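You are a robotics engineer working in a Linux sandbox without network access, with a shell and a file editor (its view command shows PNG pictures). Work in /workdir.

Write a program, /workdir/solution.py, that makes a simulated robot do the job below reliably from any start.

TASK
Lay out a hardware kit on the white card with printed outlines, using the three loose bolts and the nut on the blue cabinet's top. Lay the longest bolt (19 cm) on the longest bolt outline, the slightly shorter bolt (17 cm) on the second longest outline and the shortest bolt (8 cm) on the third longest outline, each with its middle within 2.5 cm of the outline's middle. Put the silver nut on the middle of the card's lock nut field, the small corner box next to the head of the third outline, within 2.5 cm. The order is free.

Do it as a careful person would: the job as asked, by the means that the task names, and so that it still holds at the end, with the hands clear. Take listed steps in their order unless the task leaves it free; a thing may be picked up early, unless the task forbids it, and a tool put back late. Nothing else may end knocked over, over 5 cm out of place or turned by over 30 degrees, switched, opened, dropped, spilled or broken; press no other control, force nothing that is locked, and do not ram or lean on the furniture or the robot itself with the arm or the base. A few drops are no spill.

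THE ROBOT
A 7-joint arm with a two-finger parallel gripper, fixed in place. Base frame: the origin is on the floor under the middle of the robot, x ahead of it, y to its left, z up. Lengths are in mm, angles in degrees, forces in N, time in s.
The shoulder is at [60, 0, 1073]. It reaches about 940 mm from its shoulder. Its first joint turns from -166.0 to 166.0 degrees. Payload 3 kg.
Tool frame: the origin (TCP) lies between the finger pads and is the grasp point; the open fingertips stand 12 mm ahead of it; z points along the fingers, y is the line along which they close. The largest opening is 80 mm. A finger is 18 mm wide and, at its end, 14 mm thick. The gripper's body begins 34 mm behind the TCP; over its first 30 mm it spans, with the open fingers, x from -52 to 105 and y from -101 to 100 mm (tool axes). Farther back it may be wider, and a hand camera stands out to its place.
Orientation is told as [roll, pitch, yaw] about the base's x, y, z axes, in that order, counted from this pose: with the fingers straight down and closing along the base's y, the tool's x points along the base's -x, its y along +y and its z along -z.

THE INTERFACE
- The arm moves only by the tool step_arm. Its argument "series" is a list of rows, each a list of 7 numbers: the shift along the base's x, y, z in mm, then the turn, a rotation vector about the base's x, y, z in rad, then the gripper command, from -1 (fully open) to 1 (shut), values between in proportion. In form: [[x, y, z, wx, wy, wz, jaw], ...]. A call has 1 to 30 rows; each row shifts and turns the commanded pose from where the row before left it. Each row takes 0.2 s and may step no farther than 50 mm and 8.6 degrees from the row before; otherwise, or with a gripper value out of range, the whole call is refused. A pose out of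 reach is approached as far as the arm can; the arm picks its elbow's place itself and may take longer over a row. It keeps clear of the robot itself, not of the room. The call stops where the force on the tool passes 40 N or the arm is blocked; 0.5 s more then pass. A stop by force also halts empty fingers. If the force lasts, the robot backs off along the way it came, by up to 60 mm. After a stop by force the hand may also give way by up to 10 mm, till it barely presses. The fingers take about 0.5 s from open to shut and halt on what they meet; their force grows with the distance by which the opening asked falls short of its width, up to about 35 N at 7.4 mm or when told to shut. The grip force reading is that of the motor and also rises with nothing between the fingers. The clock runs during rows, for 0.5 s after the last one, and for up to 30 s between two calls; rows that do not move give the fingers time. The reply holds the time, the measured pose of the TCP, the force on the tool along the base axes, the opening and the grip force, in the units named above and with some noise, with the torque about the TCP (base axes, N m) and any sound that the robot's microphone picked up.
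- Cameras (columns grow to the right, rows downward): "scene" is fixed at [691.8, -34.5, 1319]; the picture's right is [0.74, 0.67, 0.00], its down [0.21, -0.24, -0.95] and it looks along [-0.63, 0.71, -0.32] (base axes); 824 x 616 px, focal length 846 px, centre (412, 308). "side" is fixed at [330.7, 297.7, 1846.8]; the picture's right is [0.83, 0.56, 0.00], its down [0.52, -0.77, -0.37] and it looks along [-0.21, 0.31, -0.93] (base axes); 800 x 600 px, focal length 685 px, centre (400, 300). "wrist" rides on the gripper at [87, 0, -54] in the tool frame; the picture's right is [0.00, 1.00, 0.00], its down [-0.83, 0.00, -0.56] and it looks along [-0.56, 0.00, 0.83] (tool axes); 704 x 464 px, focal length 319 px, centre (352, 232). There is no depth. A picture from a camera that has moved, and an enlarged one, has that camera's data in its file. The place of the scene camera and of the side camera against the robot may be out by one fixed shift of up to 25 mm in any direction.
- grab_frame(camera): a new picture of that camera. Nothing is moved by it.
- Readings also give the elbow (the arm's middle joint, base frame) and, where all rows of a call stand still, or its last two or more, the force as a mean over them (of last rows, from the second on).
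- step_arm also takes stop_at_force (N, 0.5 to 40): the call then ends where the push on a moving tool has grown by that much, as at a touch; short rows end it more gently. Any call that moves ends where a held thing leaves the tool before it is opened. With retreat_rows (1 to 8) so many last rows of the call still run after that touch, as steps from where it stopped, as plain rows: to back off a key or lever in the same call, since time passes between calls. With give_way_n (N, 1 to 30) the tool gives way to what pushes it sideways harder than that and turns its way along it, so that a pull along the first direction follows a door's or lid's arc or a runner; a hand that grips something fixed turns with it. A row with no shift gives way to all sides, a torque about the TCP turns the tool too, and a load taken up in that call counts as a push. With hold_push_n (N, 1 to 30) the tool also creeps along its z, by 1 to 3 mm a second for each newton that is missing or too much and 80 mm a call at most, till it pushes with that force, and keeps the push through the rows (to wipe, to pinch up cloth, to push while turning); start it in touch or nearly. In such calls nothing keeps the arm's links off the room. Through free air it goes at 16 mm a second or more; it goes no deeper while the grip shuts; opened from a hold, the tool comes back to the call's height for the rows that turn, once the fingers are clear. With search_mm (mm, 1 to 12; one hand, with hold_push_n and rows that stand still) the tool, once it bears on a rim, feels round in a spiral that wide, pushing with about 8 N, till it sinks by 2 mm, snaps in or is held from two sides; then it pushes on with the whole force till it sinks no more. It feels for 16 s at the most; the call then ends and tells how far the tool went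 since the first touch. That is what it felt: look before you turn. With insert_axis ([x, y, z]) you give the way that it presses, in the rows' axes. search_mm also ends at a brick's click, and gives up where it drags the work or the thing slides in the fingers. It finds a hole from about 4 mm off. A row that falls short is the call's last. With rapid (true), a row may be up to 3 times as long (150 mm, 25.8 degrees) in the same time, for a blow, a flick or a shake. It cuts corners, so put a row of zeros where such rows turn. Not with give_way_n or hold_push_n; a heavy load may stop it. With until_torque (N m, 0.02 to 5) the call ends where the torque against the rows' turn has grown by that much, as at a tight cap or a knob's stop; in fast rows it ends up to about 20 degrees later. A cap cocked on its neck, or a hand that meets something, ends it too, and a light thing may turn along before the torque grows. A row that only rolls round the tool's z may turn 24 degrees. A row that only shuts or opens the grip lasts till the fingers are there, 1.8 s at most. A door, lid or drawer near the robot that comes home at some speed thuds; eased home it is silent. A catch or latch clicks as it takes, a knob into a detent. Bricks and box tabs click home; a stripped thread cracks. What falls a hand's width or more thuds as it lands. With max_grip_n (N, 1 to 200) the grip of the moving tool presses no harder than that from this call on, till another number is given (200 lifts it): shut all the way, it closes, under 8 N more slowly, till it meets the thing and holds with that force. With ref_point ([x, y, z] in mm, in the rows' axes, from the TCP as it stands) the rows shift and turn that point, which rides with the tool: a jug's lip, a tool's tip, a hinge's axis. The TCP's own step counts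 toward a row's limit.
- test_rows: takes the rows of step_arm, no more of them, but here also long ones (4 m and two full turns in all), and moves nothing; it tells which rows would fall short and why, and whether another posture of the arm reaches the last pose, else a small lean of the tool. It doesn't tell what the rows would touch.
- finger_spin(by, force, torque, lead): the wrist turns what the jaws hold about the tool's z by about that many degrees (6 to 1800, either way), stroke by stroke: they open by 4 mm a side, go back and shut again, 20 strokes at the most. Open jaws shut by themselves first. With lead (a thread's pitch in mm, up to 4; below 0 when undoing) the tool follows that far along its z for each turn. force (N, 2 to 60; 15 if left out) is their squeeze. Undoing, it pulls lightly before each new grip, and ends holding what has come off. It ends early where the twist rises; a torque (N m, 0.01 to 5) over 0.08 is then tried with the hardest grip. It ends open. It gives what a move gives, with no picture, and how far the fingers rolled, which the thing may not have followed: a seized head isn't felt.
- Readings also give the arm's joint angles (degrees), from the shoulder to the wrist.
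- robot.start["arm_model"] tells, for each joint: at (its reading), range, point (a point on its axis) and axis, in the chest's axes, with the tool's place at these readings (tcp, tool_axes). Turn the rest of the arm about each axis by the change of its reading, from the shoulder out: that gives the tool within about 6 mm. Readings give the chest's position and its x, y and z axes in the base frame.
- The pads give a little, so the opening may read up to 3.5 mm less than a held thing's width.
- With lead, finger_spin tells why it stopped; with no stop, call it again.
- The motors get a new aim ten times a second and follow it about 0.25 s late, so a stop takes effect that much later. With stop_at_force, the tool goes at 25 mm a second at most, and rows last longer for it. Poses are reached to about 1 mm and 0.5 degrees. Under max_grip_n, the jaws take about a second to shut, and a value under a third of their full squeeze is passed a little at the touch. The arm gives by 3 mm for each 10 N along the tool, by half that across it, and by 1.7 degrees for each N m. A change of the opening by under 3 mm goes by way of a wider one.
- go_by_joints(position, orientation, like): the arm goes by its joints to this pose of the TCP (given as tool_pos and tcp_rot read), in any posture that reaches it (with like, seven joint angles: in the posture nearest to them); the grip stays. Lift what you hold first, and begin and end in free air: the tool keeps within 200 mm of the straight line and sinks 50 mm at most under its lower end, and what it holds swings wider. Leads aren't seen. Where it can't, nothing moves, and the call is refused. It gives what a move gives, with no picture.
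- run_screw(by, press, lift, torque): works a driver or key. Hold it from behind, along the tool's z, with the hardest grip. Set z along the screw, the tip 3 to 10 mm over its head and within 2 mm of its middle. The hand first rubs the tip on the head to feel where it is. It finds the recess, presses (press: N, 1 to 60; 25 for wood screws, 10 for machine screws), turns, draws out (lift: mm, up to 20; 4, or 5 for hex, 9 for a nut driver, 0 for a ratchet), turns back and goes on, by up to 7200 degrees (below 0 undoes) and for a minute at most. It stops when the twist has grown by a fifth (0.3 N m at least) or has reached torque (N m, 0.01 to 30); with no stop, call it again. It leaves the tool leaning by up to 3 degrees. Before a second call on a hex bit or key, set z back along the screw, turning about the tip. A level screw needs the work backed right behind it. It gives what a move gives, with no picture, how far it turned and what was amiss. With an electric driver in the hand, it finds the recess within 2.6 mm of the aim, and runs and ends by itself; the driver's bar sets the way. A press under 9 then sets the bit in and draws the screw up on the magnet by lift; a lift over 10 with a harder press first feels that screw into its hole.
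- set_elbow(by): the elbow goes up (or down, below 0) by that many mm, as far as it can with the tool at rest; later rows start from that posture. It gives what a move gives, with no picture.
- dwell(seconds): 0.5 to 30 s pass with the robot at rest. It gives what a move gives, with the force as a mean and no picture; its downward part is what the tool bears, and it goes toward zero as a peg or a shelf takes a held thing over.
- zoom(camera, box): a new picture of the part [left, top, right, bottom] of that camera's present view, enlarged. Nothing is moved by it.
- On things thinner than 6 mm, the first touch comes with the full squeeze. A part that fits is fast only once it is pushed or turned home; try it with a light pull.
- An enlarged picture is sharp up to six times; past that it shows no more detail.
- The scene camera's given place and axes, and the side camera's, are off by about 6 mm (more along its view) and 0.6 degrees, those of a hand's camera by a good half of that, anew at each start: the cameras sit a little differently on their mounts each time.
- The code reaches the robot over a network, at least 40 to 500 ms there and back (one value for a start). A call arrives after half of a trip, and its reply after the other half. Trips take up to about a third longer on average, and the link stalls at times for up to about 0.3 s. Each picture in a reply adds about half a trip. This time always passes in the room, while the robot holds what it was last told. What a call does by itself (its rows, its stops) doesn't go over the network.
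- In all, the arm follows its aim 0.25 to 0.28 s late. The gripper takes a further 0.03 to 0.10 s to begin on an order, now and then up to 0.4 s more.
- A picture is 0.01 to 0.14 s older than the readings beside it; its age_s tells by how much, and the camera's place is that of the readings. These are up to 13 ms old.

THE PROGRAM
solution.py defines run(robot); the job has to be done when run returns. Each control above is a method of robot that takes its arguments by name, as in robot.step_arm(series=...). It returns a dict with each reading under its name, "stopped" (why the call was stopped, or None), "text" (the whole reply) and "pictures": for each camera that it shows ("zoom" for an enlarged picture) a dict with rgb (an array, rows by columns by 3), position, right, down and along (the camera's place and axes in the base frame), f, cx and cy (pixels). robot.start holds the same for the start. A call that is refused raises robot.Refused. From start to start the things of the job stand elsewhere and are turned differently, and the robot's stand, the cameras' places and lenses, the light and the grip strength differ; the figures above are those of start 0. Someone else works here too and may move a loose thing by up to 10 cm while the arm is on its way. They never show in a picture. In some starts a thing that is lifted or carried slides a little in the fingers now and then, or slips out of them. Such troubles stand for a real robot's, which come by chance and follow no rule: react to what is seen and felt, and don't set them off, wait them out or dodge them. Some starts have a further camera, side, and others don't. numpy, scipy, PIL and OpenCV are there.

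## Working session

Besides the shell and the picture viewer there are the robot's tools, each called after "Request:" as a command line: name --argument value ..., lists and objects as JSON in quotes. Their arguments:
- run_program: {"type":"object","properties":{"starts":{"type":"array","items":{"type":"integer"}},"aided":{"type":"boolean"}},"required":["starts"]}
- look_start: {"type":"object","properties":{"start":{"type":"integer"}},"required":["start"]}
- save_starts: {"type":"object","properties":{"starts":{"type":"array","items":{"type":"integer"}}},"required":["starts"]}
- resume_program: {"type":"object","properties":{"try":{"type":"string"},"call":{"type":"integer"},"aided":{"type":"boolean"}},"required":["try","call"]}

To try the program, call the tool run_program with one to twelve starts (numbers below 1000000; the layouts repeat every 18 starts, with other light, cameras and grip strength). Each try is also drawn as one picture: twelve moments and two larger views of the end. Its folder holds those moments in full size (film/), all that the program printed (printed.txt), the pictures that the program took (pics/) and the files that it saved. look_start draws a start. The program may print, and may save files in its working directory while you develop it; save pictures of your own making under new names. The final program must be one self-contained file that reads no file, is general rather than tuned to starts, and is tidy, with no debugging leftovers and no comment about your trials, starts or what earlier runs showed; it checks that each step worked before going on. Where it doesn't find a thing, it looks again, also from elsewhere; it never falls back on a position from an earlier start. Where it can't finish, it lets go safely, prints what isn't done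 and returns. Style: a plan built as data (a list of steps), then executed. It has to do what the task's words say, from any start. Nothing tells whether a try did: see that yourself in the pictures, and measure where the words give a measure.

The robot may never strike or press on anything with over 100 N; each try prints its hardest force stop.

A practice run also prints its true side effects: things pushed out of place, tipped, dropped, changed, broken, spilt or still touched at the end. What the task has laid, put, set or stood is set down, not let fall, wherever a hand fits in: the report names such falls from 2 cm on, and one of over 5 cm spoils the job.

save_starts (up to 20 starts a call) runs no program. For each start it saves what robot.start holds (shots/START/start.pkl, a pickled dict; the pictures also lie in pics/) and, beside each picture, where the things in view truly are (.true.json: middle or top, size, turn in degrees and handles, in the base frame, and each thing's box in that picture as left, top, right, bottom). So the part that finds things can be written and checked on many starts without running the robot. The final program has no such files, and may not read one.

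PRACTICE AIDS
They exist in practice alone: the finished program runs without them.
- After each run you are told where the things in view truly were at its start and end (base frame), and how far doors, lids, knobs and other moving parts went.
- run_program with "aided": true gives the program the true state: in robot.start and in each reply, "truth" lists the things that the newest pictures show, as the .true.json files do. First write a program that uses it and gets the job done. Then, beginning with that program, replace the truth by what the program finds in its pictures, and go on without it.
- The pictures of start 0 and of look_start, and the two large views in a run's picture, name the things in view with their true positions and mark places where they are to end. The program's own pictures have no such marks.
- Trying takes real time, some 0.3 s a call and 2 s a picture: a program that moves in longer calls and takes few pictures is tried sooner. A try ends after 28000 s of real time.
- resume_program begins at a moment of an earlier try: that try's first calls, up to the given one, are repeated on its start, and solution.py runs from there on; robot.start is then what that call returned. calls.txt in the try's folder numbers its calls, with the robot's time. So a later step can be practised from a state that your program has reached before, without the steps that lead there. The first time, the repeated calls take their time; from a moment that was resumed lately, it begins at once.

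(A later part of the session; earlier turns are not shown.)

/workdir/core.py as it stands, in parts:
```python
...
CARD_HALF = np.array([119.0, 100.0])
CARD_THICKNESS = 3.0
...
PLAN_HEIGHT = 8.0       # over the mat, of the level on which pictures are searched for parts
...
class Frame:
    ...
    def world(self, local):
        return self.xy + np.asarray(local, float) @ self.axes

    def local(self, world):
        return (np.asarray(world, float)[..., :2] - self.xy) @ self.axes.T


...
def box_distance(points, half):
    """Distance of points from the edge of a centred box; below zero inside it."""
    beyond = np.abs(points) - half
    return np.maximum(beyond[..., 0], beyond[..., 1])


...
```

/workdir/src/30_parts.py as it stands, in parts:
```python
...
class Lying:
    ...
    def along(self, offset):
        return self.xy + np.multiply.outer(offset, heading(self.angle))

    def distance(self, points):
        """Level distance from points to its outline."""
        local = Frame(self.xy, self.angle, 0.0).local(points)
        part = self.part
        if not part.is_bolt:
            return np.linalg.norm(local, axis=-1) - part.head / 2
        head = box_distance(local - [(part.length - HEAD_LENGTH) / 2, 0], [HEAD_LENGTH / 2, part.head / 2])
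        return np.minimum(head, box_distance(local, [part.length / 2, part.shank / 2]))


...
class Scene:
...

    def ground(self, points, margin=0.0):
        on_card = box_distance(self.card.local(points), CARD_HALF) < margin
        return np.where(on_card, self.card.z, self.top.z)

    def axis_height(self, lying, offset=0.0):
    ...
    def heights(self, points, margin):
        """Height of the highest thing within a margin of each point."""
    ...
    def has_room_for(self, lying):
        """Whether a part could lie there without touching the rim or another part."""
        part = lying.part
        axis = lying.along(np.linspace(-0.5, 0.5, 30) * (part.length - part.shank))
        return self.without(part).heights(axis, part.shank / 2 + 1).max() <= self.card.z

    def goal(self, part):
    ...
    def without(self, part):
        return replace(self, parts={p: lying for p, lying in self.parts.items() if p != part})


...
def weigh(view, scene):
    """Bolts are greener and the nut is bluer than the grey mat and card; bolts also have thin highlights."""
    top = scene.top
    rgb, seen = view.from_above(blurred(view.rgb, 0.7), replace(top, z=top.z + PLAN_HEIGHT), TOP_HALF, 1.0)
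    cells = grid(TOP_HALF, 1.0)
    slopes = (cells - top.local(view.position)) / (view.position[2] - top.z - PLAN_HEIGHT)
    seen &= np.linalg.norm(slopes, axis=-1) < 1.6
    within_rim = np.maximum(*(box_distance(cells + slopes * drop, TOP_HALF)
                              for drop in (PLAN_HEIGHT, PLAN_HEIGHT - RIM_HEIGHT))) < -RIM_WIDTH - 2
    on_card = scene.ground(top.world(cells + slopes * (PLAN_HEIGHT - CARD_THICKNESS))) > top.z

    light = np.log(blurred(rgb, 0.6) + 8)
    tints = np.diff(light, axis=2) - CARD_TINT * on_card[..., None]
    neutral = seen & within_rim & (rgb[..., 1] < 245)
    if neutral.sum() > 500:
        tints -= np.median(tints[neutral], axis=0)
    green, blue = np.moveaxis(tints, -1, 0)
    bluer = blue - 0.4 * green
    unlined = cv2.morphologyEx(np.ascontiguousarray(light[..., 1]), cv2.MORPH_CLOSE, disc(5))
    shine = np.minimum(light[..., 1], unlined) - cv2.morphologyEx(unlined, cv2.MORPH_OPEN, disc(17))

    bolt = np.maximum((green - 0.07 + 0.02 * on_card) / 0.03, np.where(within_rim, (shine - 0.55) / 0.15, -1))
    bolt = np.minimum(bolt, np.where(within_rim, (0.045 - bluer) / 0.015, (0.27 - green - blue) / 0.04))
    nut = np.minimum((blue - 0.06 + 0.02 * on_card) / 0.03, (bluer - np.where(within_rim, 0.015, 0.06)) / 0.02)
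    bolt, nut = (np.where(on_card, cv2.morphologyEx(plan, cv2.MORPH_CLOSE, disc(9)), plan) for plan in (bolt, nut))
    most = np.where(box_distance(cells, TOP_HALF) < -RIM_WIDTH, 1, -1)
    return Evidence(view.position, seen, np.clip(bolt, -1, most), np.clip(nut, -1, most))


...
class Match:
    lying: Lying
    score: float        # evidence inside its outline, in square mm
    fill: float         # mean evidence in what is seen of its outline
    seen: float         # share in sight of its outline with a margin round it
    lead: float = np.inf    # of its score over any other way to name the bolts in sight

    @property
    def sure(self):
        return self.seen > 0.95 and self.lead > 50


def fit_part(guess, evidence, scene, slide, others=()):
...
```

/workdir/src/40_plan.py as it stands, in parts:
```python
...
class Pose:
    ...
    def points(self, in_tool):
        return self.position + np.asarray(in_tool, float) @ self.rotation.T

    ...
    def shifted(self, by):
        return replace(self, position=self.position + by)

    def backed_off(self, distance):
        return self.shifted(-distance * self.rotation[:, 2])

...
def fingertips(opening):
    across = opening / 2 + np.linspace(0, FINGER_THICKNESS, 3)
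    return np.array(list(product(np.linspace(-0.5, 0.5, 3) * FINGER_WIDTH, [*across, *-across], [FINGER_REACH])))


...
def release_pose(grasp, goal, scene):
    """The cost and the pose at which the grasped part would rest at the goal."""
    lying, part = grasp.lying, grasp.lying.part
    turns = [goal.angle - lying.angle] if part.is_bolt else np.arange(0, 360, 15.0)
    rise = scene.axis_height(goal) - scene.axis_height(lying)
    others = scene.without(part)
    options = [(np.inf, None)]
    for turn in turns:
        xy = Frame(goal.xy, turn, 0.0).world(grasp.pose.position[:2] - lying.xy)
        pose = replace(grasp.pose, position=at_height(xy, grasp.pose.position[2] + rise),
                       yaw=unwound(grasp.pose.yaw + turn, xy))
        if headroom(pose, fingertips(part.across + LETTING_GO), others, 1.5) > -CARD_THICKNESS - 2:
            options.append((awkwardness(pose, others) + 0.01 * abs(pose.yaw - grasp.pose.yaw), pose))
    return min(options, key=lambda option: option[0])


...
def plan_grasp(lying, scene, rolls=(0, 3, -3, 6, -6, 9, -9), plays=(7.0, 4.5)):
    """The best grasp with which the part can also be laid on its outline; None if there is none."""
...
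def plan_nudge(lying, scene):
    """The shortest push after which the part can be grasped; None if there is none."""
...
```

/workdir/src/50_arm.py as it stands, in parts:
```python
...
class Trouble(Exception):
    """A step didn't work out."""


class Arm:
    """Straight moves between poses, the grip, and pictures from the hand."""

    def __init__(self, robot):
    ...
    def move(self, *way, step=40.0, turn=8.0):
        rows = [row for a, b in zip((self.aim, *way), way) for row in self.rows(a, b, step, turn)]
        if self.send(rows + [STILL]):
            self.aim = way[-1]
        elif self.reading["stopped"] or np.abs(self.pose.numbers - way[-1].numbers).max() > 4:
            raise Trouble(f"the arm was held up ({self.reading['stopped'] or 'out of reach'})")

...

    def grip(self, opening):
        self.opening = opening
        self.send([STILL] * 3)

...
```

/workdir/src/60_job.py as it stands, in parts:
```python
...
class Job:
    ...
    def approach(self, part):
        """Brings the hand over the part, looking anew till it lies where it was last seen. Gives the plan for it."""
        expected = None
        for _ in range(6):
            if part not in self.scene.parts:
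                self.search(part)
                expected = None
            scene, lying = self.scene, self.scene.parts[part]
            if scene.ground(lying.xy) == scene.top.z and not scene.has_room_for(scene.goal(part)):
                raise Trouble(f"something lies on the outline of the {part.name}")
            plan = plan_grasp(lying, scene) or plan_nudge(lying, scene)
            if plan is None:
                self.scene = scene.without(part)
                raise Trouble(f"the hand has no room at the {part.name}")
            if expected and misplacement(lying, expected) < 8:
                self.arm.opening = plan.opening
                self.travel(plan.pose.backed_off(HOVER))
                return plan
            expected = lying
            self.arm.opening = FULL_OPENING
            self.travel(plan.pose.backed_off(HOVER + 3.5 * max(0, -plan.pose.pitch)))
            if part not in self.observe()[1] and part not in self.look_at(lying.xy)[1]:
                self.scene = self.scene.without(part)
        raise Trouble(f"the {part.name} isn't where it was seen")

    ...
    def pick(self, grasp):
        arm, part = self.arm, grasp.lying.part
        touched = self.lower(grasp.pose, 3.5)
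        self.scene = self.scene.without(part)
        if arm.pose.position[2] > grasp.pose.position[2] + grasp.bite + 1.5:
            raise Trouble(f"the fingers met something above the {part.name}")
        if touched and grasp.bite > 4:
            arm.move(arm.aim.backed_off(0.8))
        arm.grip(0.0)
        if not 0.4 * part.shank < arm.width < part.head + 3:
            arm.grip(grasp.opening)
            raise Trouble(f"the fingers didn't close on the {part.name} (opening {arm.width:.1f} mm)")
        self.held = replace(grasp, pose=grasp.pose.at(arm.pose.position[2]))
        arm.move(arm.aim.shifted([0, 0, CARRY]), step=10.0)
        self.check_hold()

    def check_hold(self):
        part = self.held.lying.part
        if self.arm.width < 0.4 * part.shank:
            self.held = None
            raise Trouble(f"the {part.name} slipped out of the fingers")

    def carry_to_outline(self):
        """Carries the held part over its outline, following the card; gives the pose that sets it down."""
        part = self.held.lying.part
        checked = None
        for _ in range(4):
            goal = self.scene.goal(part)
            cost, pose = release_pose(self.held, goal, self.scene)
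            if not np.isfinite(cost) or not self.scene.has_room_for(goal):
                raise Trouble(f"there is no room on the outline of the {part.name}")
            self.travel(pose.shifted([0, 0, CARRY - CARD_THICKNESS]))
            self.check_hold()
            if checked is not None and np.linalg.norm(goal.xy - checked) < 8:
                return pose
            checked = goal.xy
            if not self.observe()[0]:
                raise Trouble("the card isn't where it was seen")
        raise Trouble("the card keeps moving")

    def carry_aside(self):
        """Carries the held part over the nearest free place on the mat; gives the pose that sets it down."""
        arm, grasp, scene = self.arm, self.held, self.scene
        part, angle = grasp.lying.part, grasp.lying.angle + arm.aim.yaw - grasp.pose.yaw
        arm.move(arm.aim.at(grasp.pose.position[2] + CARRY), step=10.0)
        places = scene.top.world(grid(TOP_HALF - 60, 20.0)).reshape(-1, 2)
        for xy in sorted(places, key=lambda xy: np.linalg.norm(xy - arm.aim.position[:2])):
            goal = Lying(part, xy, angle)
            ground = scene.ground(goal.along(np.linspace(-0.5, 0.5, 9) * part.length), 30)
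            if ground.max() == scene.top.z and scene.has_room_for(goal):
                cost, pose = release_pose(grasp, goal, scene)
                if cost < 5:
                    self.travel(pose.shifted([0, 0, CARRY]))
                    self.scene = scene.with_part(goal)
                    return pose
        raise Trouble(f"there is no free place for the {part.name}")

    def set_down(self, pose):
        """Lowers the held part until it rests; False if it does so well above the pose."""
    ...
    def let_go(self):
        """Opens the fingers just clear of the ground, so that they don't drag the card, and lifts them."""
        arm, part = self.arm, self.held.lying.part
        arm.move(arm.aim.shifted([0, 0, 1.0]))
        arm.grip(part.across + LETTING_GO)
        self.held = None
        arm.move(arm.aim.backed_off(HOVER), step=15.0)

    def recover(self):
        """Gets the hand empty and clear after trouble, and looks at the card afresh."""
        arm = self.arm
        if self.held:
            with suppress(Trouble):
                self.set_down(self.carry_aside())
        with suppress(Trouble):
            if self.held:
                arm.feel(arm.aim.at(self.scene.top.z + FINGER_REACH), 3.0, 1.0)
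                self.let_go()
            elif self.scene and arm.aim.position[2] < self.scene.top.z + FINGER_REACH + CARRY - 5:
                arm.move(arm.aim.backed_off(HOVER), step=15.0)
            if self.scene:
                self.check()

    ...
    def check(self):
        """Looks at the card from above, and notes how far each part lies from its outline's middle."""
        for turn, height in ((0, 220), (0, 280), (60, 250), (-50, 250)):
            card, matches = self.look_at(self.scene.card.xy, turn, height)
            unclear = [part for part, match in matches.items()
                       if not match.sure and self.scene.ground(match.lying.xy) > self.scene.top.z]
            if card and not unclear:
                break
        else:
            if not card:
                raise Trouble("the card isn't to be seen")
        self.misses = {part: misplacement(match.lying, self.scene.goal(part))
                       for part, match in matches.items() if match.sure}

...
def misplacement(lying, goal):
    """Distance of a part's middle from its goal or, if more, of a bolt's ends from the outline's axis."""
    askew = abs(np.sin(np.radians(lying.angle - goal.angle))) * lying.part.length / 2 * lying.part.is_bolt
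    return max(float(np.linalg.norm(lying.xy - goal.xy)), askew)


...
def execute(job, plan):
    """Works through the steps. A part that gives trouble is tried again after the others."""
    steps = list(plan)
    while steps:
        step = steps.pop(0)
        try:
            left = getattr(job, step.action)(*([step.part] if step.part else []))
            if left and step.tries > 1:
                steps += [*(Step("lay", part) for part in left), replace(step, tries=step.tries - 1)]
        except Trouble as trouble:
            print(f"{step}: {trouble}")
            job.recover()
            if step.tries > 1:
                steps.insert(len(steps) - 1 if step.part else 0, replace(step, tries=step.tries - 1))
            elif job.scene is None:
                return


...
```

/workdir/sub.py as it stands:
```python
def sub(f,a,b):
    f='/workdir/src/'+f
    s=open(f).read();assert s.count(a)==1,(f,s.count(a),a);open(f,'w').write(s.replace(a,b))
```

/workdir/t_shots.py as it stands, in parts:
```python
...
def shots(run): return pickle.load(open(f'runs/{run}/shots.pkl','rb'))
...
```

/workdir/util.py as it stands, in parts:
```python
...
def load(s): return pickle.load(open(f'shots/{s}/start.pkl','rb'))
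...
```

View /workdir/runs/010_start32/film.png

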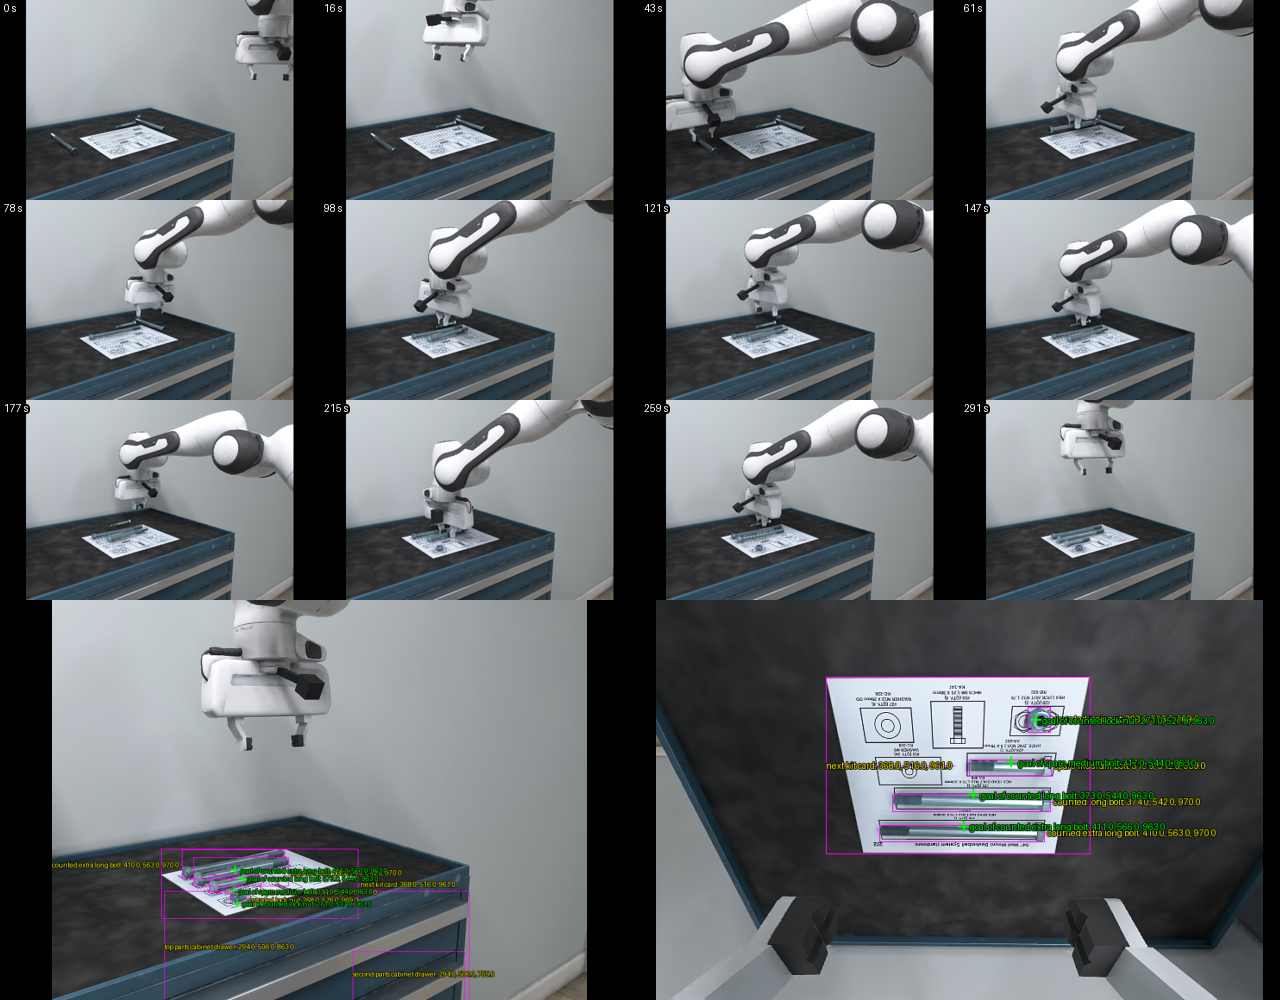

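```bash
cd /workdir && cat > t_moves.py <<'E'
import pickle,sys,numpy as np
for run in sys.argv[1:]:
    D=pickle.load(open(f'runs/{run}/shots.pkl','rb'));last={}
    for i,d in enumerate(D):
        for t in d['truth'] or []:
            if 'field' in t['name'] or 'drawer' in t['name']: continue
            c=np.array([*t['centre'],t['yaw']]);n=t['name']
            if n in last and np.abs(c-last[n][1]).max()>1.4 and ('card' in n or '-v' in sys.argv[0]): print(run,n,f'#{last[n][0]}->{i}',d['time'],last[n][1],'->',c)
            last[n]=(i,c)
E
python3 t_moves.py $(cd runs; ls -d 008* 009* 010*); awk '/lay second/{n++} n>=2' runs/010_start32/dev.txt | cut -c1-200 | head -36
```

```text
010_start32 next kit card #8->9 112.5 [359. 518. 961. -45.] -> [365. 513. 961. -45.]
010_start32 next kit card #15->16 219.0 [365. 513. 961. -45.] -> [368. 516. 961. -45.]
lay second longest bolt
    step 202.9 15  [382.9, 525.3, 1019.5] [0.3, 0.0, 143.4] w 79.8 F [-0.6, 0.1, -0.6] j7 -80.4 
  obs#15 2.7s card [-1.2 -0.3] | long e1.2,-0.7,-0 f0.89 s0.71 | seco e-2.7,-0.9,-0 f0.94 s0.84
    step 207.4 2  [381.5, 527.4, 1019.6] [0.3, 0.0, 144.0] w 26.0 F [0.1, 0.2, 0.3] j7 -80.7 
pick [381.5 527.3 974.7 143.8   0.    0. ] open 26.0 bite 7.1 room 153 stretch 541
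    step 208.8 4  [381.5, 527.2, 994.6] [0.3, 0.0, 144.1] w 26.0 F [0.1, 0.2, -0.3] j7 -80.1 
    step 209.9 2  [381.3, 527.0, 995.5] [-0.4, 0.0, 143.5] w 26.0 F [0.4, 0.2, 0.6] j7 -79.6 
    step 213.5 18 2.5 [382.0, 526.9, 975.0] [-0.4, 0.0, 143.5] w 26.0 F [0.3, -0.1, 1.5] j7 -79.1 stopped in row 15: the force on the tool changed by as much as was ask
    step 214.6 2  [382.0, 526.9, 975.0] [-0.4, 0.0, 143.6] w 26.0 F [0.1, -0.6, 0.3] j7 -79.1 
    step 216.1 3  [381.9, 526.9, 975.1] [-0.4, 0.0, 143.6] w 11.5 F [0.2, -0.7, -0.1] j7 -79.1 
    step 217.8 5  [381.9, 527.7, 1014.3] [-0.4, 0.0, 143.6] w 11.5 F [-0.7, -0.5, -1.7] j7 -80.0 
carry_to_outline
    step 219.0 3  [365.2, 544.8, 1010.9] [0.3, -0.2, 135.1] w 11.5 F [0.5, -0.5, -1.5] j7 -69.3 
  obs#16 2.7s card [-1.3 -0. ] | long e-0.3,-0.5,-0 f0.94 s0.47
    step 223.2 2  [368.1, 548.3, 1011.6] [0.3, -0.2, 134.9] w 11.5 F [0.5, -0.1, -1.8] j7 -69.1 
set_down [368.4 547.7 975.1 134.8   0.    0. ] room 152
    step 224.4 3  [368.3, 548.4, 999.8] [0.3, -0.1, 135.0] w 11.5 F [-0.7, 0.1, -1.6] j7 -68.9 
    step 225.5 2  [368.2, 548.4, 999.5] [-0.1, 0.2, 134.4] w 11.5 F [-0.1, 0.0, -0.9] j7 -68.0 
    step 229.8 21 4.0 [368.8, 548.3, 975.4] [-0.1, 0.1, 134.5] w 11.5 F [-0.5, 0.2, -0.2] j7 -67.5 stopped in row 18: the force on the tool changed by as much as was ask
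let_go
    step 230.8 2  [368.5, 548.1, 975.9] [-0.1, 0.2, 134.5] w 11.5 F [0.8, -0.4, -1.8] j7 -67.4 
    step 232.1 3  [368.6, 548.2, 975.8] [-0.1, 0.2, 134.5] w 20.6 F [-0.1, 0.7, -0.6] j7 -67.4 
    step 233.5 4  [367.5, 547.2, 1020.5] [-0.1, 0.2, 134.4] w 20.6 F [-0.9, -0.6, 0.2] j7 -68.5 
check
    step 236.8 13  [336.3, 487.5, 1179.0] [0.2, 6.1, 45.3] w 80.0 F [-0.5, -0.5, -0.6] j7 15.1 
  obs#17 3.7s card [-0.9  1.3] | seco e-0.9,-0.4,-1 f0.92 s1.00 SURE | shor e-1.0,-0.3,4 f0.99 s1.00 SURE | long e-1.0,-0.7,-0 f0.84 s1.00 SURE | lock e-0.5,0.3,0 f0.87 s1.00 SURE
lay shortest bolt
    step 244.5 15  [506.9, 574.7, 1015.1] [0.1, 0.0, -42.1] w 80.0 F [0.2, 0.0, -0.3] j7 96.5 
  obs#18 3.5s card [-2.1 -0.3] | seco e45.6,41.5,-179 f0.95 s0.61 | shor e-3.2,-0.4,0 f0.97 s1.00 SURE | long e-5.6,0.6,1 f0.95 s0.54
    step 250.3 6  [509.9, 574.7, 1017.0] [-0.1, -0.1, -45.6] w 24.7 F [0.3, -0.3, -1.4] j7 99.7 
pick [509.5 575.9 971.7 -45.9   0.    0. ] open 24.0 bite 6.1 room 28 stretch 651
    step 251.8 4  [510.6, 575.0, 991.8] [-0.1, -0.1, -45.6] w 24.7 F [0.7, -0.5, 0.3] j7 99.8 
    step 252.8 2  [509.7, 575.7, 991.9] [-0.1, -0.1, -46.1] w 24.7 F [0.0, -0.7, 0.0] j7 100.4 
    step 256.4 18 2.5 [508.5, 574.8, 972.4] [-0.1, -0.1, -46.1] w 24.5 F [-0.3, -0.1, 0.6] j7 100.5 stopped in row 14: the force on the tool changed by as much as was ask
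    step 257.4 2  [508.6, 574.8, 973.4] [-0.1, -0.1, -46.1] w 24.4 F [1.0, -0.6, -0.2] j7 100.5 
    step 258.9 3  [508.5, 575.1, 973.2] [0.1, 0.1, -46.1] w 9.2 F [0.3, 0.8, -0.3] j7 100.4 
```

```bash
cd /workdir && python3 - <<'E'
from sub import sub
sub('50_arm.py','''    """A step didn't work out."""
''','''    """A step didn't work out."""


class Blocked(Trouble):
    """Another part has to be moved first."""
''')
sub('50_arm.py','''    def grip(self, opening):''','''    def ease_off(self):
        """Rises just out of touch."""
        touch = self.pose.position[2]
        for _ in range(3):
            if self.pose.position[2] < touch + 0.5:
                self.move(self.aim.shifted([0, 0, 0.8]))

    def grip(self, opening):''')
sub('60_job.py','''        if touched and grasp.bite > 4:
            arm.move(arm.aim.backed_off(0.8))
''','''        if touched and self.scene.on_card(arm.pose.points(fingertips(grasp.opening)), 2).any():
            arm.ease_off()      # closing fingers would drag the card
''')
sub('60_job.py','''        arm.move(arm.aim.shifted([0, 0, 1.0]))
''','''        arm.ease_off()
''')
sub('30_parts.py','''    def ground(self, points, margin=0.0):
        on_card = box_distance(self.card.local(points), CARD_HALF) < margin
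        return np.where(on_card, self.card.z, self.top.z)
''','''    def on_card(self, points, margin=0.0):
        return box_distance(self.card.local(points), CARD_HALF) < margin

    def ground(self, points, margin=0.0):
        return np.where(self.on_card(points, margin), self.card.z, self.top.z)
''')
sub('30_parts.py','''scene.ground(top.world(cells + slopes * (PLAN_HEIGHT - CARD_THICKNESS))) > top.z''','''scene.on_card(top.world(cells + slopes * (PLAN_HEIGHT - CARD_THICKNESS)))''')
sub('30_parts.py','''        """Whether a part could lie there without touching the rim or another part."""
        part = lying.part
        axis = lying.along(np.linspace(-0.5, 0.5, 30) * (part.length - part.shank))
        return self.without(part).heights(axis, part.shank / 2 + 1).max() <= self.card.z
''','''        """Whether a part could lie there without touching the rim or another part."""
        return self.without(lying.part).heights(lying.axis, lying.part.across / 2 + 1).max() <= self.card.z
''')
sub('30_parts.py','''    def distance(self, points):''','''    @property
    def axis(self):
        return self.along(np.linspace(-0.5, 0.5, 30) * (self.part.length - self.part.shank))

    def distance(self, points):''')
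sub('40_plan.py','''    lying, part = grasp.lying, grasp.lying.part
    turns =''','''    lying, part = grasp.lying, grasp.lying.part
    if not scene.has_room_for(goal):
        return np.inf, None
    turns =''')
sub('60_job.py','''            if scene.ground(lying.xy) == scene.top.z and not scene.has_room_for(scene.goal(part)):
                raise Trouble(f"something lies on the outline of the {part.name}")
            plan = plan_grasp(lying, scene) or plan_nudge(lying, scene)
            if plan is None:
                self.scene = scene.without(part)
                raise Trouble(f"the hand has no room at the {part.name}")
''','''            plan = plan_grasp(lying, scene) or plan_nudge(lying, scene)
            if plan is None:
                self.scene = scene.without(part)
                raise Blocked(f"the hand has no room at the {part.name}")
            if isinstance(plan, Grasp) and not scene.on_card(lying.axis).any():
                self.pose_on_outline(plan)
''')
sub('60_job.py','''    def carry_to_outline(self):''','''    def pose_on_outline(self, grasp):
        part = grasp.lying.part
        cost, pose = release_pose(grasp, self.scene.goal(part), self.scene)
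        if not np.isfinite(cost):
            raise Blocked(f"there is no room on the outline of the {part.name}")
        return pose

    def carry_to_outline(self):''')
sub('60_job.py','''        part = self.held.lying.part
        checked = None
        for _ in range(4):
            goal = self.scene.goal(part)
            cost, pose = release_pose(self.held, goal, self.scene)
            if not np.isfinite(cost) or not self.scene.has_room_for(goal):
                raise Trouble(f"there is no room on the outline of the {part.name}")
''','''        checked = None
        for _ in range(4):
            goal, pose = self.scene.goal(self.held.lying.part), self.pose_on_outline(self.held)
''')
sub('60_job.py','''            if checked is not None and np.linalg.norm(goal.xy - checked) < 8:
                return pose
            checked = goal.xy
''','''            if checked and misplacement(goal, checked) < 8:
                return pose
            checked = goal
''')
sub('60_job.py','''            ground = scene.ground(goal.along(np.linspace(-0.5, 0.5, 9) * part.length), 30)
            if ground.max() == scene.top.z and scene.has_room_for(goal):
''','''            if not scene.on_card(goal.axis, 35).any():
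''')
sub('60_job.py','''        if self.held:
            with suppress(Trouble):
                self.set_down(self.carry_aside())
''','''        with suppress(Trouble):
            if self.held:
                self.check_hold()
                self.set_down(self.carry_aside())
''')
sub('60_job.py','''not match.sure and self.scene.ground(match.lying.xy) > self.scene.top.z]''','''not match.sure and self.scene.on_card(match.lying.xy)]''')
sub('60_job.py','''A part that gives trouble is tried again after the others."""''','''One that fails is tried again: at once or, if blocked, after the others."""''')
sub('60_job.py','''steps.insert(len(steps) - 1 if step.part else 0, ''','''steps.insert(-1 if isinstance(trouble, Blocked) else 0, ''')
E
./build.sh dev_tail.py; python3 t_plan.py | cut -c1-150 | grep -c NONE
```

```text
0
```

Request:
run_program --starts '[36,37,40,41,43,45,47,48,50,51]' --aided true

```text
start 36: the program ran to its end; ended at 225 s after 104 calls; force stops 0; side effects: none; picture: runs/011_start36/film.png
truly, at the start (base frame, mm): counted extra long bolt middle [113.0, 775.0, 968.0], turned 45.0 degrees; next card extra long bolt field top [327.0, 545.0, 963.0], turned -45.0 degrees; counted long bolt middle [427.0, 452.0, 968.0], turned 45.0 degrees; next card long bolt field top [289.0, 523.0, 963.0], turned -45.0 degrees; spare medium bolt middle [193.0, 724.0, 967.0], turned 135.0 degrees; next card medium bolt field top [233.0, 523.0, 963.0], turned -45.0 degrees; counted lock nut middle [482.0, 568.0, 966.0], turned 168.0 degrees; next card lock nut field top [187.0, 507.0, 963.0], turned -45.0 degrees; next kit card middle [284.0, 496.0, 961.0], turned -45.0 degrees; top parts cabinet drawer middle [223.0, 435.0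, 863.0], slid to 0.0 (shut 0.0, open 375.0)
truly, at the end (base frame, mm): counted extra long bolt middle [331.0, 540.0, 970.0], turned -45.0 degrees; next card extra long bolt field top [327.0, 545.0, 963.0], turned -45.0 degrees; counted long bolt middle [289.0, 525.0, 970.0], turned -45.0 degrees; next card long bolt field top [289.0, 523.0, 963.0], turned -45.0 degrees; spare medium bolt middle [233.0, 522.0, 969.0], turned -45.0 degrees; next card medium bolt field top [233.0, 523.0, 963.0], turned -45.0 degrees; counted lock nut middle [187.0, 505.0, 969.0], turned 164.0 degrees; next card lock nut field top [187.0, 507.0, 963.0], turned -45.0 degrees; next kit card middle [283.0, 496.0, 961.0], turned -45.0 degrees; top parts cabinet drawer middle [223.0, 435.0, 863.0], slid to 0.0 (shut 0.0, open 375.0)
truly, parts that move: top parts cabinet drawer slides from 0 (shut) to 375 (open) mm: 0 at the start, 0 to 0 on the way, 0 at the end
done: the longest bolt lies on its outline, 7 mm off
done: the second longest bolt lies on its outline, 1 mm off
done: the shortest bolt lies on its outline, 2 mm off
done: the lock nut lies on its outline, 2 mm off

start 37: the program ran to its end; ended at 247 s after 104 calls; force stops 0; side effects: none; picture: runs/011_start37/film.png
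truly, at the start (base frame, mm): counted extra long bolt middle [333.0, 633.0, 968.0], turned 45.0 degrees; next card extra long bolt field top [398.0, 500.0, 963.0], turned -45.0 degrees; counted long bolt middle [533.0, 395.0, 968.0], turned 45.0 degrees; next card long bolt field top [361.0, 479.0, 963.0], turned -45.0 degrees; spare medium bolt middle [333.0, 739.0, 967.0], turned 135.0 degrees; next card medium bolt field top [305.0, 479.0, 963.0], turned -45.0 degrees; counted lock nut middle [501.0, 495.0, 966.0], turned 85.0 degrees; next card lock nut field top [258.0, 462.0, 963.0], turned -45.0 degrees; next kit card middle [355.0, 451.0, 961.0], turned -45.0 degrees; top parts cabinet drawer middle [259.0, 471.0, 863.0], slid to 0.0 (shut 0.0, open 375.0)
truly, at the end (base frame, mm): counted extra long bolt middle [397.0, 503.0, 970.0], turned -45.0 degrees; next card extra long bolt field top [399.0, 501.0, 963.0], turned -45.0 degrees; counted long bolt middle [361.0, 481.0, 970.0], turned -45.0 degrees; next card long bolt field top [361.0, 479.0, 963.0], turned -45.0 degrees; spare medium bolt middle [305.0, 480.0, 969.0], turned -45.0 degrees; next card medium bolt field top [305.0, 479.0, 963.0], turned -45.0 degrees; counted lock nut middle [257.0, 462.0, 969.0], turned 85.0 degrees; next card lock nut field top [259.0, 463.0, 963.0], turned -45.0 degrees; next kit card middle [356.0, 452.0, 961.0], turned -45.0 degrees; top parts cabinet drawer middle [259.0, 471.0, 863.0], slid to 0.0 (shut 0.0, open 375.0); second parts cabinet drawer middle [259.0, 471.0, 755.0], slid to 0.0 (shut 0.0, open 375.0)
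truly, parts that move: top parts cabinet drawer slides from 0 (shut) to 375 (open) mm: 0 at the start, 0 to 0 on the way, 0 at the end; second parts cabinet drawer slides from 0 (shut) to 375 (open) mm: 0 at the start, 0 to 0 on the way, 0 at the end; third parts cabinet drawer slides from 0 (shut) to 375 (open) mm: 0 at the start, 0 to 0 on the way, 0 at the end; fourth parts cabinet drawer slides from 0 (shut) to 375 (open) mm: 0 at the start, 0 to 0 on the way, 0 at the end
done: the longest bolt lies on its outline, 2 mm off
done: the second longest bolt lies on its outline, 1 mm off
done: the shortest bolt lies on its outline, 1 mm off
done: the lock nut lies on its outline, 1 mm off

start 40: the program ran to its end; ended at 205 s after 91 calls; force stops 0; side effects: none; picture: runs/011_start40/film.png
truly, at the start (base frame, mm): counted extra long bolt middle [262.0, 793.0, 968.0], turned 45.0 degrees; next card extra long bolt field top [405.0, 494.0, 963.0], turned -45.0 degrees; counted long bolt middle [411.0, 292.0, 968.0], turned 45.0 degrees; next card long bolt field top [367.0, 472.0, 963.0], turned -45.0 degrees; spare medium bolt middle [567.0, 488.0, 967.0], turned 135.0 degrees; next card medium bolt field top [311.0, 472.0, 963.0], turned -45.0 degrees; counted lock nut middle [547.0, 590.0, 966.0], turned 62.0 degrees; next card lock nut field top [264.0, 456.0, 963.0], turned -45.0 degrees; next kit card middle [361.0, 445.0, 961.0], turned -45.0 degrees
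truly, at the end (base frame, mm): counted extra long bolt middle [402.0, 496.0, 970.0], turned -45.0 degrees; next card extra long bolt field top [405.0, 494.0, 963.0], turned -45.0 degrees; counted long bolt middle [367.0, 474.0, 970.0], turned -45.0 degrees; next card long bolt field top [367.0, 472.0, 963.0], turned -45.0 degrees; spare medium bolt middle [311.0, 472.0, 969.0], turned -45.0 degrees; next card medium bolt field top [311.0, 472.0, 963.0], turned -45.0 degrees; counted lock nut middle [262.0, 453.0, 969.0], turned 43.0 degrees; next card lock nut field top [264.0, 456.0, 963.0], turned -45.0 degrees; next kit card middle [361.0, 445.0, 961.0], turned -45.0 degrees; top parts cabinet drawer middle [258.0, 471.0, 863.0], slid to 0.0 (shut 0.0, open 375.0); second parts cabinet drawer middle [258.0, 471.0, 755.0], slid to 0.0 (shut 0.0, open 375.0)
truly, parts that move: top parts cabinet drawer slides from 0 (shut) to 375 (open) mm: 0 at the start, 0 to 0 on the way, 0 at the end; second parts cabinet drawer slides from 0 (shut) to 375 (open) mm: 0 at the start, 0 to 0 on the way, 0 at the end
done: the longest bolt lies on its outline, 3 mm off
done: the second longest bolt lies on its outline, 2 mm off
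done: the shortest bolt lies on its outline, 2 mm off
done: the lock nut lies on its outline, 3 mm off

start 41: the program ran to its end; ended at 222 s after 91 calls; force stops 0; side effects: none; picture: runs/011_start41/film.png
truly, at the start (base frame, mm): counted extra long bolt middle [461.0, 312.0, 968.0], turned 0.0 degrees; next card extra long bolt field top [549.0, 154.0, 963.0], turned -90.0 degrees; counted long bolt middle [651.0, -47.0, 968.0], turned 0.0 degrees; next card long bolt field top [508.0, 165.0, 963.0], turned -90.0 degrees; spare medium bolt middle [597.0, 145.0, 967.0], turned 90.0 degrees; next card medium bolt field top [468.0, 205.0, 963.0], turned -90.0 degrees; counted lock nut middle [702.0, 8.0, 966.0], turned -178.0 degrees; next card lock nut field top [423.0, 226.0, 963.0], turned -90.0 degrees; next kit card middle [484.0, 150.0, 961.0], turned -90.0 degrees; top parts cabinet drawer middle [466.0, 150.0, 863.0], slid to 0.0 (shut 0.0, open 375.0)
truly, at the end (base frame, mm): counted extra long bolt middle [550.0, 153.0, 970.0], turned -90.0 degrees; next card extra long bolt field top [549.0, 154.0, 963.0], turned -90.0 degrees; counted long bolt middle [508.0, 166.0, 970.0], turned -90.0 degrees; next card long bolt field top [508.0, 166.0, 963.0], turned -90.0 degrees; spare medium bolt middle [468.0, 203.0, 969.0], turned -90.0 degrees; next card medium bolt field top [468.0, 205.0, 963.0], turned -90.0 degrees; counted lock nut middle [422.0, 225.0, 969.0], turned -179.0 degrees; next card lock nut field top [424.0, 226.0, 963.0], turned -90.0 degrees; next kit card middle [484.0, 150.0, 961.0], turned -90.0 degrees; top parts cabinet drawer middle [466.0, 150.0, 863.0], slid to 0.0 (shut 0.0, open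 375.0); second parts cabinet drawer middle [466.0, 150.0, 755.0], slid to 0.0 (shut 0.0, open 375.0)
truly, parts that move: top parts cabinet drawer slides from 0 (shut) to 375 (open) mm: 0 at the start, 0 to 0 on the way, 0 at the end; second parts cabinet drawer slides from 0 (shut) to 375 (open) mm: 0 at the start, 0 to 0 on the way, 0 at the end; third parts cabinet drawer slides from 0 (shut) to 375 (open) mm: 0 at the start, 0 to 0 on the way, 0 at the end; fourth parts cabinet drawer slides from 0 (shut) to 375 (open) mm: 0 at the start, 0 to 0 on the way, 0 at the end
done: the longest bolt lies on its outline, 2 mm off
done: the second longest bolt lies on its outline, 1 mm off
done: the shortest bolt lies on its outline, 3 mm off
done: the lock nut lies on its outline, 3 mm off

start 43: the program ran to its end; ended at 242 s after 102 calls; force stops 0; side effects: none; picture: runs/011_start43/film.png
truly, at the start (base frame, mm): counted extra long bolt middle [54.0, 721.0, 968.0], turned 45.0 degrees; next card extra long bolt field top [394.0, 504.0, 963.0], turned -45.0 degrees; counted long bolt middle [620.0, 441.0, 968.0], turned 45.0 degrees; next card long bolt field top [357.0, 483.0, 963.0], turned -45.0 degrees; spare medium bolt middle [187.0, 563.0, 967.0], turned 135.0 degrees; next card medium bolt field top [300.0, 483.0, 963.0], turned -45.0 degrees; counted lock nut middle [480.0, 556.0, 966.0], turned -176.0 degrees; next card lock nut field top [254.0, 466.0, 963.0], turned -45.0 degrees; next kit card middle [351.0, 455.0, 961.0], turned -45.0 degrees; top parts cabinet drawer middle [259.0, 471.0, 863.0], slid to 0.0 (shut 0.0, open 375.0)
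truly, at the end (base frame, mm): counted extra long bolt middle [393.0, 506.0, 970.0], turned -45.0 degrees; next card extra long bolt field top [394.0, 504.0, 963.0], turned -45.0 degrees; counted long bolt middle [355.0, 486.0, 970.0], turned -45.0 degrees; next card long bolt field top [357.0, 483.0, 963.0], turned -45.0 degrees; spare medium bolt middle [299.0, 482.0, 969.0], turned -45.0 degrees; next card medium bolt field top [300.0, 483.0, 963.0], turned -45.0 degrees; counted lock nut middle [253.0, 466.0, 969.0], turned 180.0 degrees; next card lock nut field top [254.0, 467.0, 963.0], turned -45.0 degrees; next kit card middle [351.0, 455.0, 961.0], turned -45.0 degrees; top parts cabinet drawer middle [259.0, 471.0, 863.0], slid to 0.0 (shut 0.0, open 375.0)
truly, parts that move: top parts cabinet drawer slides from 0 (shut) to 375 (open) mm: 0 at the start, 0 to 0 on the way, 0 at the end
done: the longest bolt lies on its outline, 2 mm off
done: the second longest bolt lies on its outline, 3 mm off
done: the shortest bolt lies on its outline, 2 mm off
done: the lock nut lies on its outline, 1 mm off

start 45: the program ran to its end; ended at 235 s after 93 calls; force stops 0; side effects: none; picture: runs/011_start45/film.png
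truly, at the start (base frame, mm): counted extra long bolt middle [590.0, 269.0, 968.0], turned 0.0 degrees; next card extra long bolt field top [685.0, 84.0, 963.0], turned -90.0 degrees; counted long bolt middle [766.0, -75.0, 968.0], turned 0.0 degrees; next card long bolt field top [644.0, 95.0, 963.0], turned -90.0 degrees; spare medium bolt middle [733.0, 80.0, 967.0], turned 90.0 degrees; next card medium bolt field top [604.0, 135.0, 963.0], turned -90.0 degrees; counted lock nut middle [846.0, 65.0, 966.0], turned 124.0 degrees; next card lock nut field top [559.0, 156.0, 963.0], turned -90.0 degrees; next kit card middle [620.0, 80.0, 961.0], turned -90.0 degrees; top parts cabinet drawer middle [566.0, 150.0, 863.0], slid to 0.0 (shut 0.0, open 375.0)
truly, at the end (base frame, mm): counted extra long bolt middle [685.0, 84.0, 970.0], turned -90.0 degrees; next card extra long bolt field top [685.0, 84.0, 963.0], turned -90.0 degrees; counted long bolt middle [644.0, 98.0, 970.0], turned -90.0 degrees; next card long bolt field top [644.0, 95.0, 963.0], turned -90.0 degrees; spare medium bolt middle [604.0, 134.0, 969.0], turned -90.0 degrees; next card medium bolt field top [604.0, 135.0, 963.0], turned -90.0 degrees; counted lock nut middle [555.0, 157.0, 969.0], turned 121.0 degrees; next card lock nut field top [559.0, 156.0, 963.0], turned -90.0 degrees; next kit card middle [620.0, 80.0, 961.0], turned -90.0 degrees; top parts cabinet drawer middle [566.0, 150.0, 863.0], slid to 0.0 (shut 0.0, open 375.0); second parts cabinet drawer middle [566.0, 150.0, 755.0], slid to 0.0 (shut 0.0, open 375.0)
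truly, parts that move: top parts cabinet drawer slides from 0 (shut) to 375 (open) mm: 0 at the start, 0 to 0 on the way, 0 at the end; second parts cabinet drawer slides from 0 (shut) to 375 (open) mm: 0 at the start, 0 to 0 on the way, 0 at the end; third parts cabinet drawer slides from 0 (shut) to 375 (open) mm: 0 at the start, 0 to 0 on the way, 0 at the end
done: the longest bolt lies on its outline, 2 mm off
done: the second longest bolt lies on its outline, 1 mm off
done: the shortest bolt lies on its outline, 1 mm off
done: the lock nut lies on its outline, 3 mm off

start 47: the program ran to its end; ended at 236 s after 105 calls; force stops 0; side effects: none; picture: runs/011_start47/film.png
truly, at the start (base frame, mm): counted extra long bolt middle [282.0, 634.0, 968.0], turned 45.0 degrees; next card extra long bolt field top [411.0, 558.0, 963.0], turned -45.0 degrees; counted long bolt middle [634.0, 388.0, 968.0], turned 45.0 degrees; next card long bolt field top [374.0, 537.0, 963.0], turned -45.0 degrees; spare medium bolt middle [286.0, 784.0, 967.0], turned 135.0 degrees; next card medium bolt field top [317.0, 537.0, 963.0], turned -45.0 degrees; counted lock nut middle [594.0, 495.0, 966.0], turned -34.0 degrees; next card lock nut field top [271.0, 520.0, 963.0], turned -45.0 degrees; next kit card middle [368.0, 509.0, 961.0], turned -45.0 degrees; top parts cabinet drawer middle [294.0, 435.0, 863.0], slid to 0.0 (shut 0.0, open 375.0)
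truly, at the end (base frame, mm): counted extra long bolt middle [411.0, 560.0, 970.0], turned -46.0 degrees; next card extra long bolt field top [411.0, 558.0, 963.0], turned -45.0 degrees; counted long bolt middle [373.0, 538.0, 970.0], turned -45.0 degrees; next card long bolt field top [374.0, 537.0, 963.0], turned -45.0 degrees; spare medium bolt middle [318.0, 537.0, 969.0], turned -45.0 degrees; next card medium bolt field top [317.0, 537.0, 963.0], turned -45.0 degrees; counted lock nut middle [269.0, 518.0, 969.0], turned -34.0 degrees; next card lock nut field top [271.0, 520.0, 963.0], turned -45.0 degrees; next kit card middle [368.0, 509.0, 961.0], turned -45.0 degrees; top parts cabinet drawer middle [294.0, 435.0, 863.0], slid to 0.0 (shut 0.0, open 375.0); second parts cabinet drawer middle [294.0, 435.0, 755.0], slid to 0.0 (shut 0.0, open 375.0)
truly, parts that move: top parts cabinet drawer slides from 0 (shut) to 375 (open) mm: 0 at the start, 0 to 0 on the way, 0 at the end; second parts cabinet drawer slides from 0 (shut) to 375 (open) mm: 0 at the start, 0 to 0 on the way, 0 at the end
done: the longest bolt lies on its outline, 2 mm off
done: the second longest bolt lies on its outline, 1 mm off
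done: the shortest bolt lies on its outline, 1 mm off
done: the lock nut lies on its outline, 3 mm off

start 48: the program ran to its end; ended at 252 s after 104 calls; force stops 0; side effects: none; picture: runs/011_start48/film.png
truly, at the start (base frame, mm): counted extra long bolt middle [722.0, 367.0, 968.0], turned 0.0 degrees; next card extra long bolt field top [748.0, 154.0, 963.0], turned -90.0 degrees; counted long bolt middle [624.0, -133.0, 968.0], turned 0.0 degrees; next card long bolt field top [707.0, 165.0, 963.0], turned -90.0 degrees; spare medium bolt middle [807.0, 115.0, 967.0], turned 90.0 degrees; next card medium bolt field top [667.0, 205.0, 963.0], turned -90.0 degrees; counted lock nut middle [855.0, -9.0, 966.0], turned -163.0 degrees; next card lock nut field top [622.0, 226.0, 963.0], turned -90.0 degrees
truly, at the end (base frame, mm): counted extra long bolt middle [749.0, 157.0, 970.0], turned -90.0 degrees; next card extra long bolt field top [748.0, 154.0, 963.0], turned -90.0 degrees; counted long bolt middle [707.0, 164.0, 970.0], turned -90.0 degrees; next card long bolt field top [707.0, 166.0, 963.0], turned -90.0 degrees; spare medium bolt middle [668.0, 204.0, 969.0], turned -90.0 degrees; next card medium bolt field top [667.0, 205.0, 963.0], turned -90.0 degrees; counted lock nut middle [619.0, 226.0, 969.0], turned -179.0 degrees; next card lock nut field top [623.0, 226.0, 963.0], turned -90.0 degrees; next kit card middle [683.0, 150.0, 961.0], turned -90.0 degrees; top parts cabinet drawer middle [566.0, 150.0, 863.0], slid to 0.0 (shut 0.0, open 375.0)
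truly, parts that move: top parts cabinet drawer slides from 0 (shut) to 375 (open) mm: 0 at the start, 0 to 0 on the way, 0 at the end
done: the longest bolt lies on its outline, 3 mm off
done: the second longest bolt lies on its outline, 1 mm off
done: the shortest bolt lies on its outline, 2 mm off
done: the lock nut lies on its outline, 3 mm off

start 50: the program ran to its end; ended at 223 s after 94 calls; force stops 0; side effects: none; picture: runs/011_start50/film.png
truly, at the start (base frame, mm): counted extra long bolt middle [291.0, 701.0, 968.0], turned 45.0 degrees; next card extra long bolt field top [403.0, 566.0, 963.0], turned -45.0 degrees; counted long bolt middle [511.0, 474.0, 968.0], turned 45.0 degrees; next card long bolt field top [365.0, 545.0, 963.0], turned -45.0 degrees; spare medium bolt middle [492.0, 557.0, 967.0], turned 135.0 degrees; next card medium bolt field top [309.0, 545.0, 963.0], turned -45.0 degrees; counted lock nut middle [614.0, 530.0, 966.0], turned 97.0 degrees; next card lock nut field top [262.0, 529.0, 963.0], turned -45.0 degrees; next kit card middle [359.0, 518.0, 961.0], turned -45.0 degrees; top parts cabinet drawer middle [294.0, 506.0, 863.0], slid to 0.0 (shut 0.0, open 375.0); second parts cabinet drawer middle [294.0, 506.0, 755.0], slid to 0.0 (shut 0.0, open 375.0)
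truly, at the end (base frame, mm): counted extra long bolt middle [401.0, 569.0, 970.0], turned -45.0 degrees; next card extra long bolt field top [402.0, 566.0, 963.0], turned -45.0 degrees; counted long bolt middle [363.0, 547.0, 970.0], turned -45.0 degrees; next card long bolt field top [365.0, 545.0, 963.0], turned -45.0 degrees; spare medium bolt middle [311.0, 544.0, 969.0], turned -45.0 degrees; next card medium bolt field top [308.0, 545.0, 963.0], turned -45.0 degrees; counted lock nut middle [259.0, 526.0, 969.0], turned 103.0 degrees; next card lock nut field top [262.0, 529.0, 963.0], turned -45.0 degrees; next kit card middle [359.0, 517.0, 961.0], turned -45.0 degrees; top parts cabinet drawer middle [294.0, 506.0, 863.0], slid to 0.0 (shut 0.0, open 375.0); second parts cabinet drawer middle [294.0, 506.0, 755.0], slid to 0.0 (shut 0.0, open 375.0)
truly, parts that move: top parts cabinet drawer slides from 0 (shut) to 375 (open) mm: 0 at the start, 0 to 0 on the way, 0 at the end; second parts cabinet drawer slides from 0 (shut) to 375 (open) mm: 0 at the start, 0 to 0 on the way, 0 at the end; third parts cabinet drawer slides from 0 (shut) to 375 (open) mm: 0 at the start, 0 to 0 on the way, 0 at the end; fourth parts cabinet drawer slides from 0 (shut) to 375 (open) mm: 0 at the start, 0 to 0 on the way, 0 at the end
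done: the longest bolt lies on its outline, 3 mm off
done: the second longest bolt lies on its outline, 2 mm off
done: the shortest bolt lies on its outline, 3 mm off
done: the lock nut lies on its outline, 3 mm off

start 51: the program ran to its end; ended at 335 s after 115 calls; force stops 0; side effects: none; picture: runs/011_start51/film.png
truly, at the start (base frame, mm): counted extra long bolt middle [621.0, 440.0, 968.0], turned 0.0 degrees; next card extra long bolt field top [685.0, 249.0, 963.0], turned -90.0 degrees; counted long bolt middle [557.0, -46.0, 968.0], turned 0.0 degrees; next card long bolt field top [644.0, 260.0, 963.0], turned -90.0 degrees; spare medium bolt middle [740.0, 292.0, 967.0], turned 90.0 degrees; next card medium bolt field top [604.0, 300.0, 963.0], turned -90.0 degrees; counted lock nut middle [776.0, 132.0, 966.0], turned -171.0 degrees; next card lock nut field top [559.0, 321.0, 963.0], turned -90.0 degrees; next kit card middle [620.0, 245.0, 961.0], turned -90.0 degrees; top parts cabinet drawer middle [566.0, 200.0, 863.0], slid to 0.0 (shut 0.0, open 375.0)
truly, at the end (base frame, mm): counted extra long bolt middle [686.0, 243.0, 970.0], turned -90.0 degrees; next card extra long bolt field top [685.0, 249.0, 963.0], turned -90.0 degrees; counted long bolt middle [643.0, 258.0, 970.0], turned -90.0 degrees; next card long bolt field top [643.0, 260.0, 963.0], turned -90.0 degrees; spare medium bolt middle [740.0, 292.0, 967.0], turned 90.0 degrees; next card medium bolt field top [603.0, 300.0, 963.0], turned -90.0 degrees; counted lock nut middle [553.0, 317.0, 969.0], turned -163.0 degrees; next card lock nut field top [559.0, 321.0, 963.0], turned -90.0 degrees; next kit card middle [620.0, 245.0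, 961.0], turned -90.0 degrees; top parts cabinet drawer middle [566.0, 200.0, 863.0], slid to 0.0 (shut 0.0, open 375.0); second parts cabinet drawer middle [566.0, 200.0, 755.0], slid to 0.0 (shut 0.0, open 375.0)
truly, parts that move: top parts cabinet drawer slides from 0 (shut) to 375 (open) mm: 0 at the start, 0 to 0 on the way, 0 at the end; second parts cabinet drawer slides from 0 (shut) to 375 (open) mm: 0 at the start, 0 to 0 on the way, 0 at the end; third parts cabinet drawer slides from 0 (shut) to 375 (open) mm: 0 at the start, 0 to 0 on the way, 0 at the end; right store cupboard door turns from 0 (shut) to 105 (open) degrees: 0 at the start, 0 to 0 on the way, 0 at the end; fourth parts cabinet drawer slides from 0 (shut) to 375 (open) mm: 0 at the start, 0 to 0 on the way, 0 at the end
lay shortest bolt: the arm was held up (out of reach)
lay shortest bolt: the arm was held up (out of reach)
lay shortest bolt: the arm was held up (out of reach)
lay shortest bolt: the arm was held up (out of reach)
lay shortest bolt: the arm was held up (out of reach)
lay shortest bolt: the arm was held up (out of reach)
lay shortest bolt: the arm was held up (out of reach)
lay shortest bolt: the arm was held up (out of reach)
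lay shortest bolt: the arm was held up (out of reach)
lay shortest bolt: the arm was held up (out of reach)
lay shortest bolt: the arm was held up (out of reach)
lay shortest bolt: the arm was held up (out of reach)
lay shortest bolt: the arm was held up (out of reach)
done: the longest bolt lies on its outline, 7 mm off
done: the second longest bolt lies on its outline, 3 mm off
NOT DONE: the shortest bolt doesn't lie on its outline
done: the lock nut lies on its outline, 8 mm off
```

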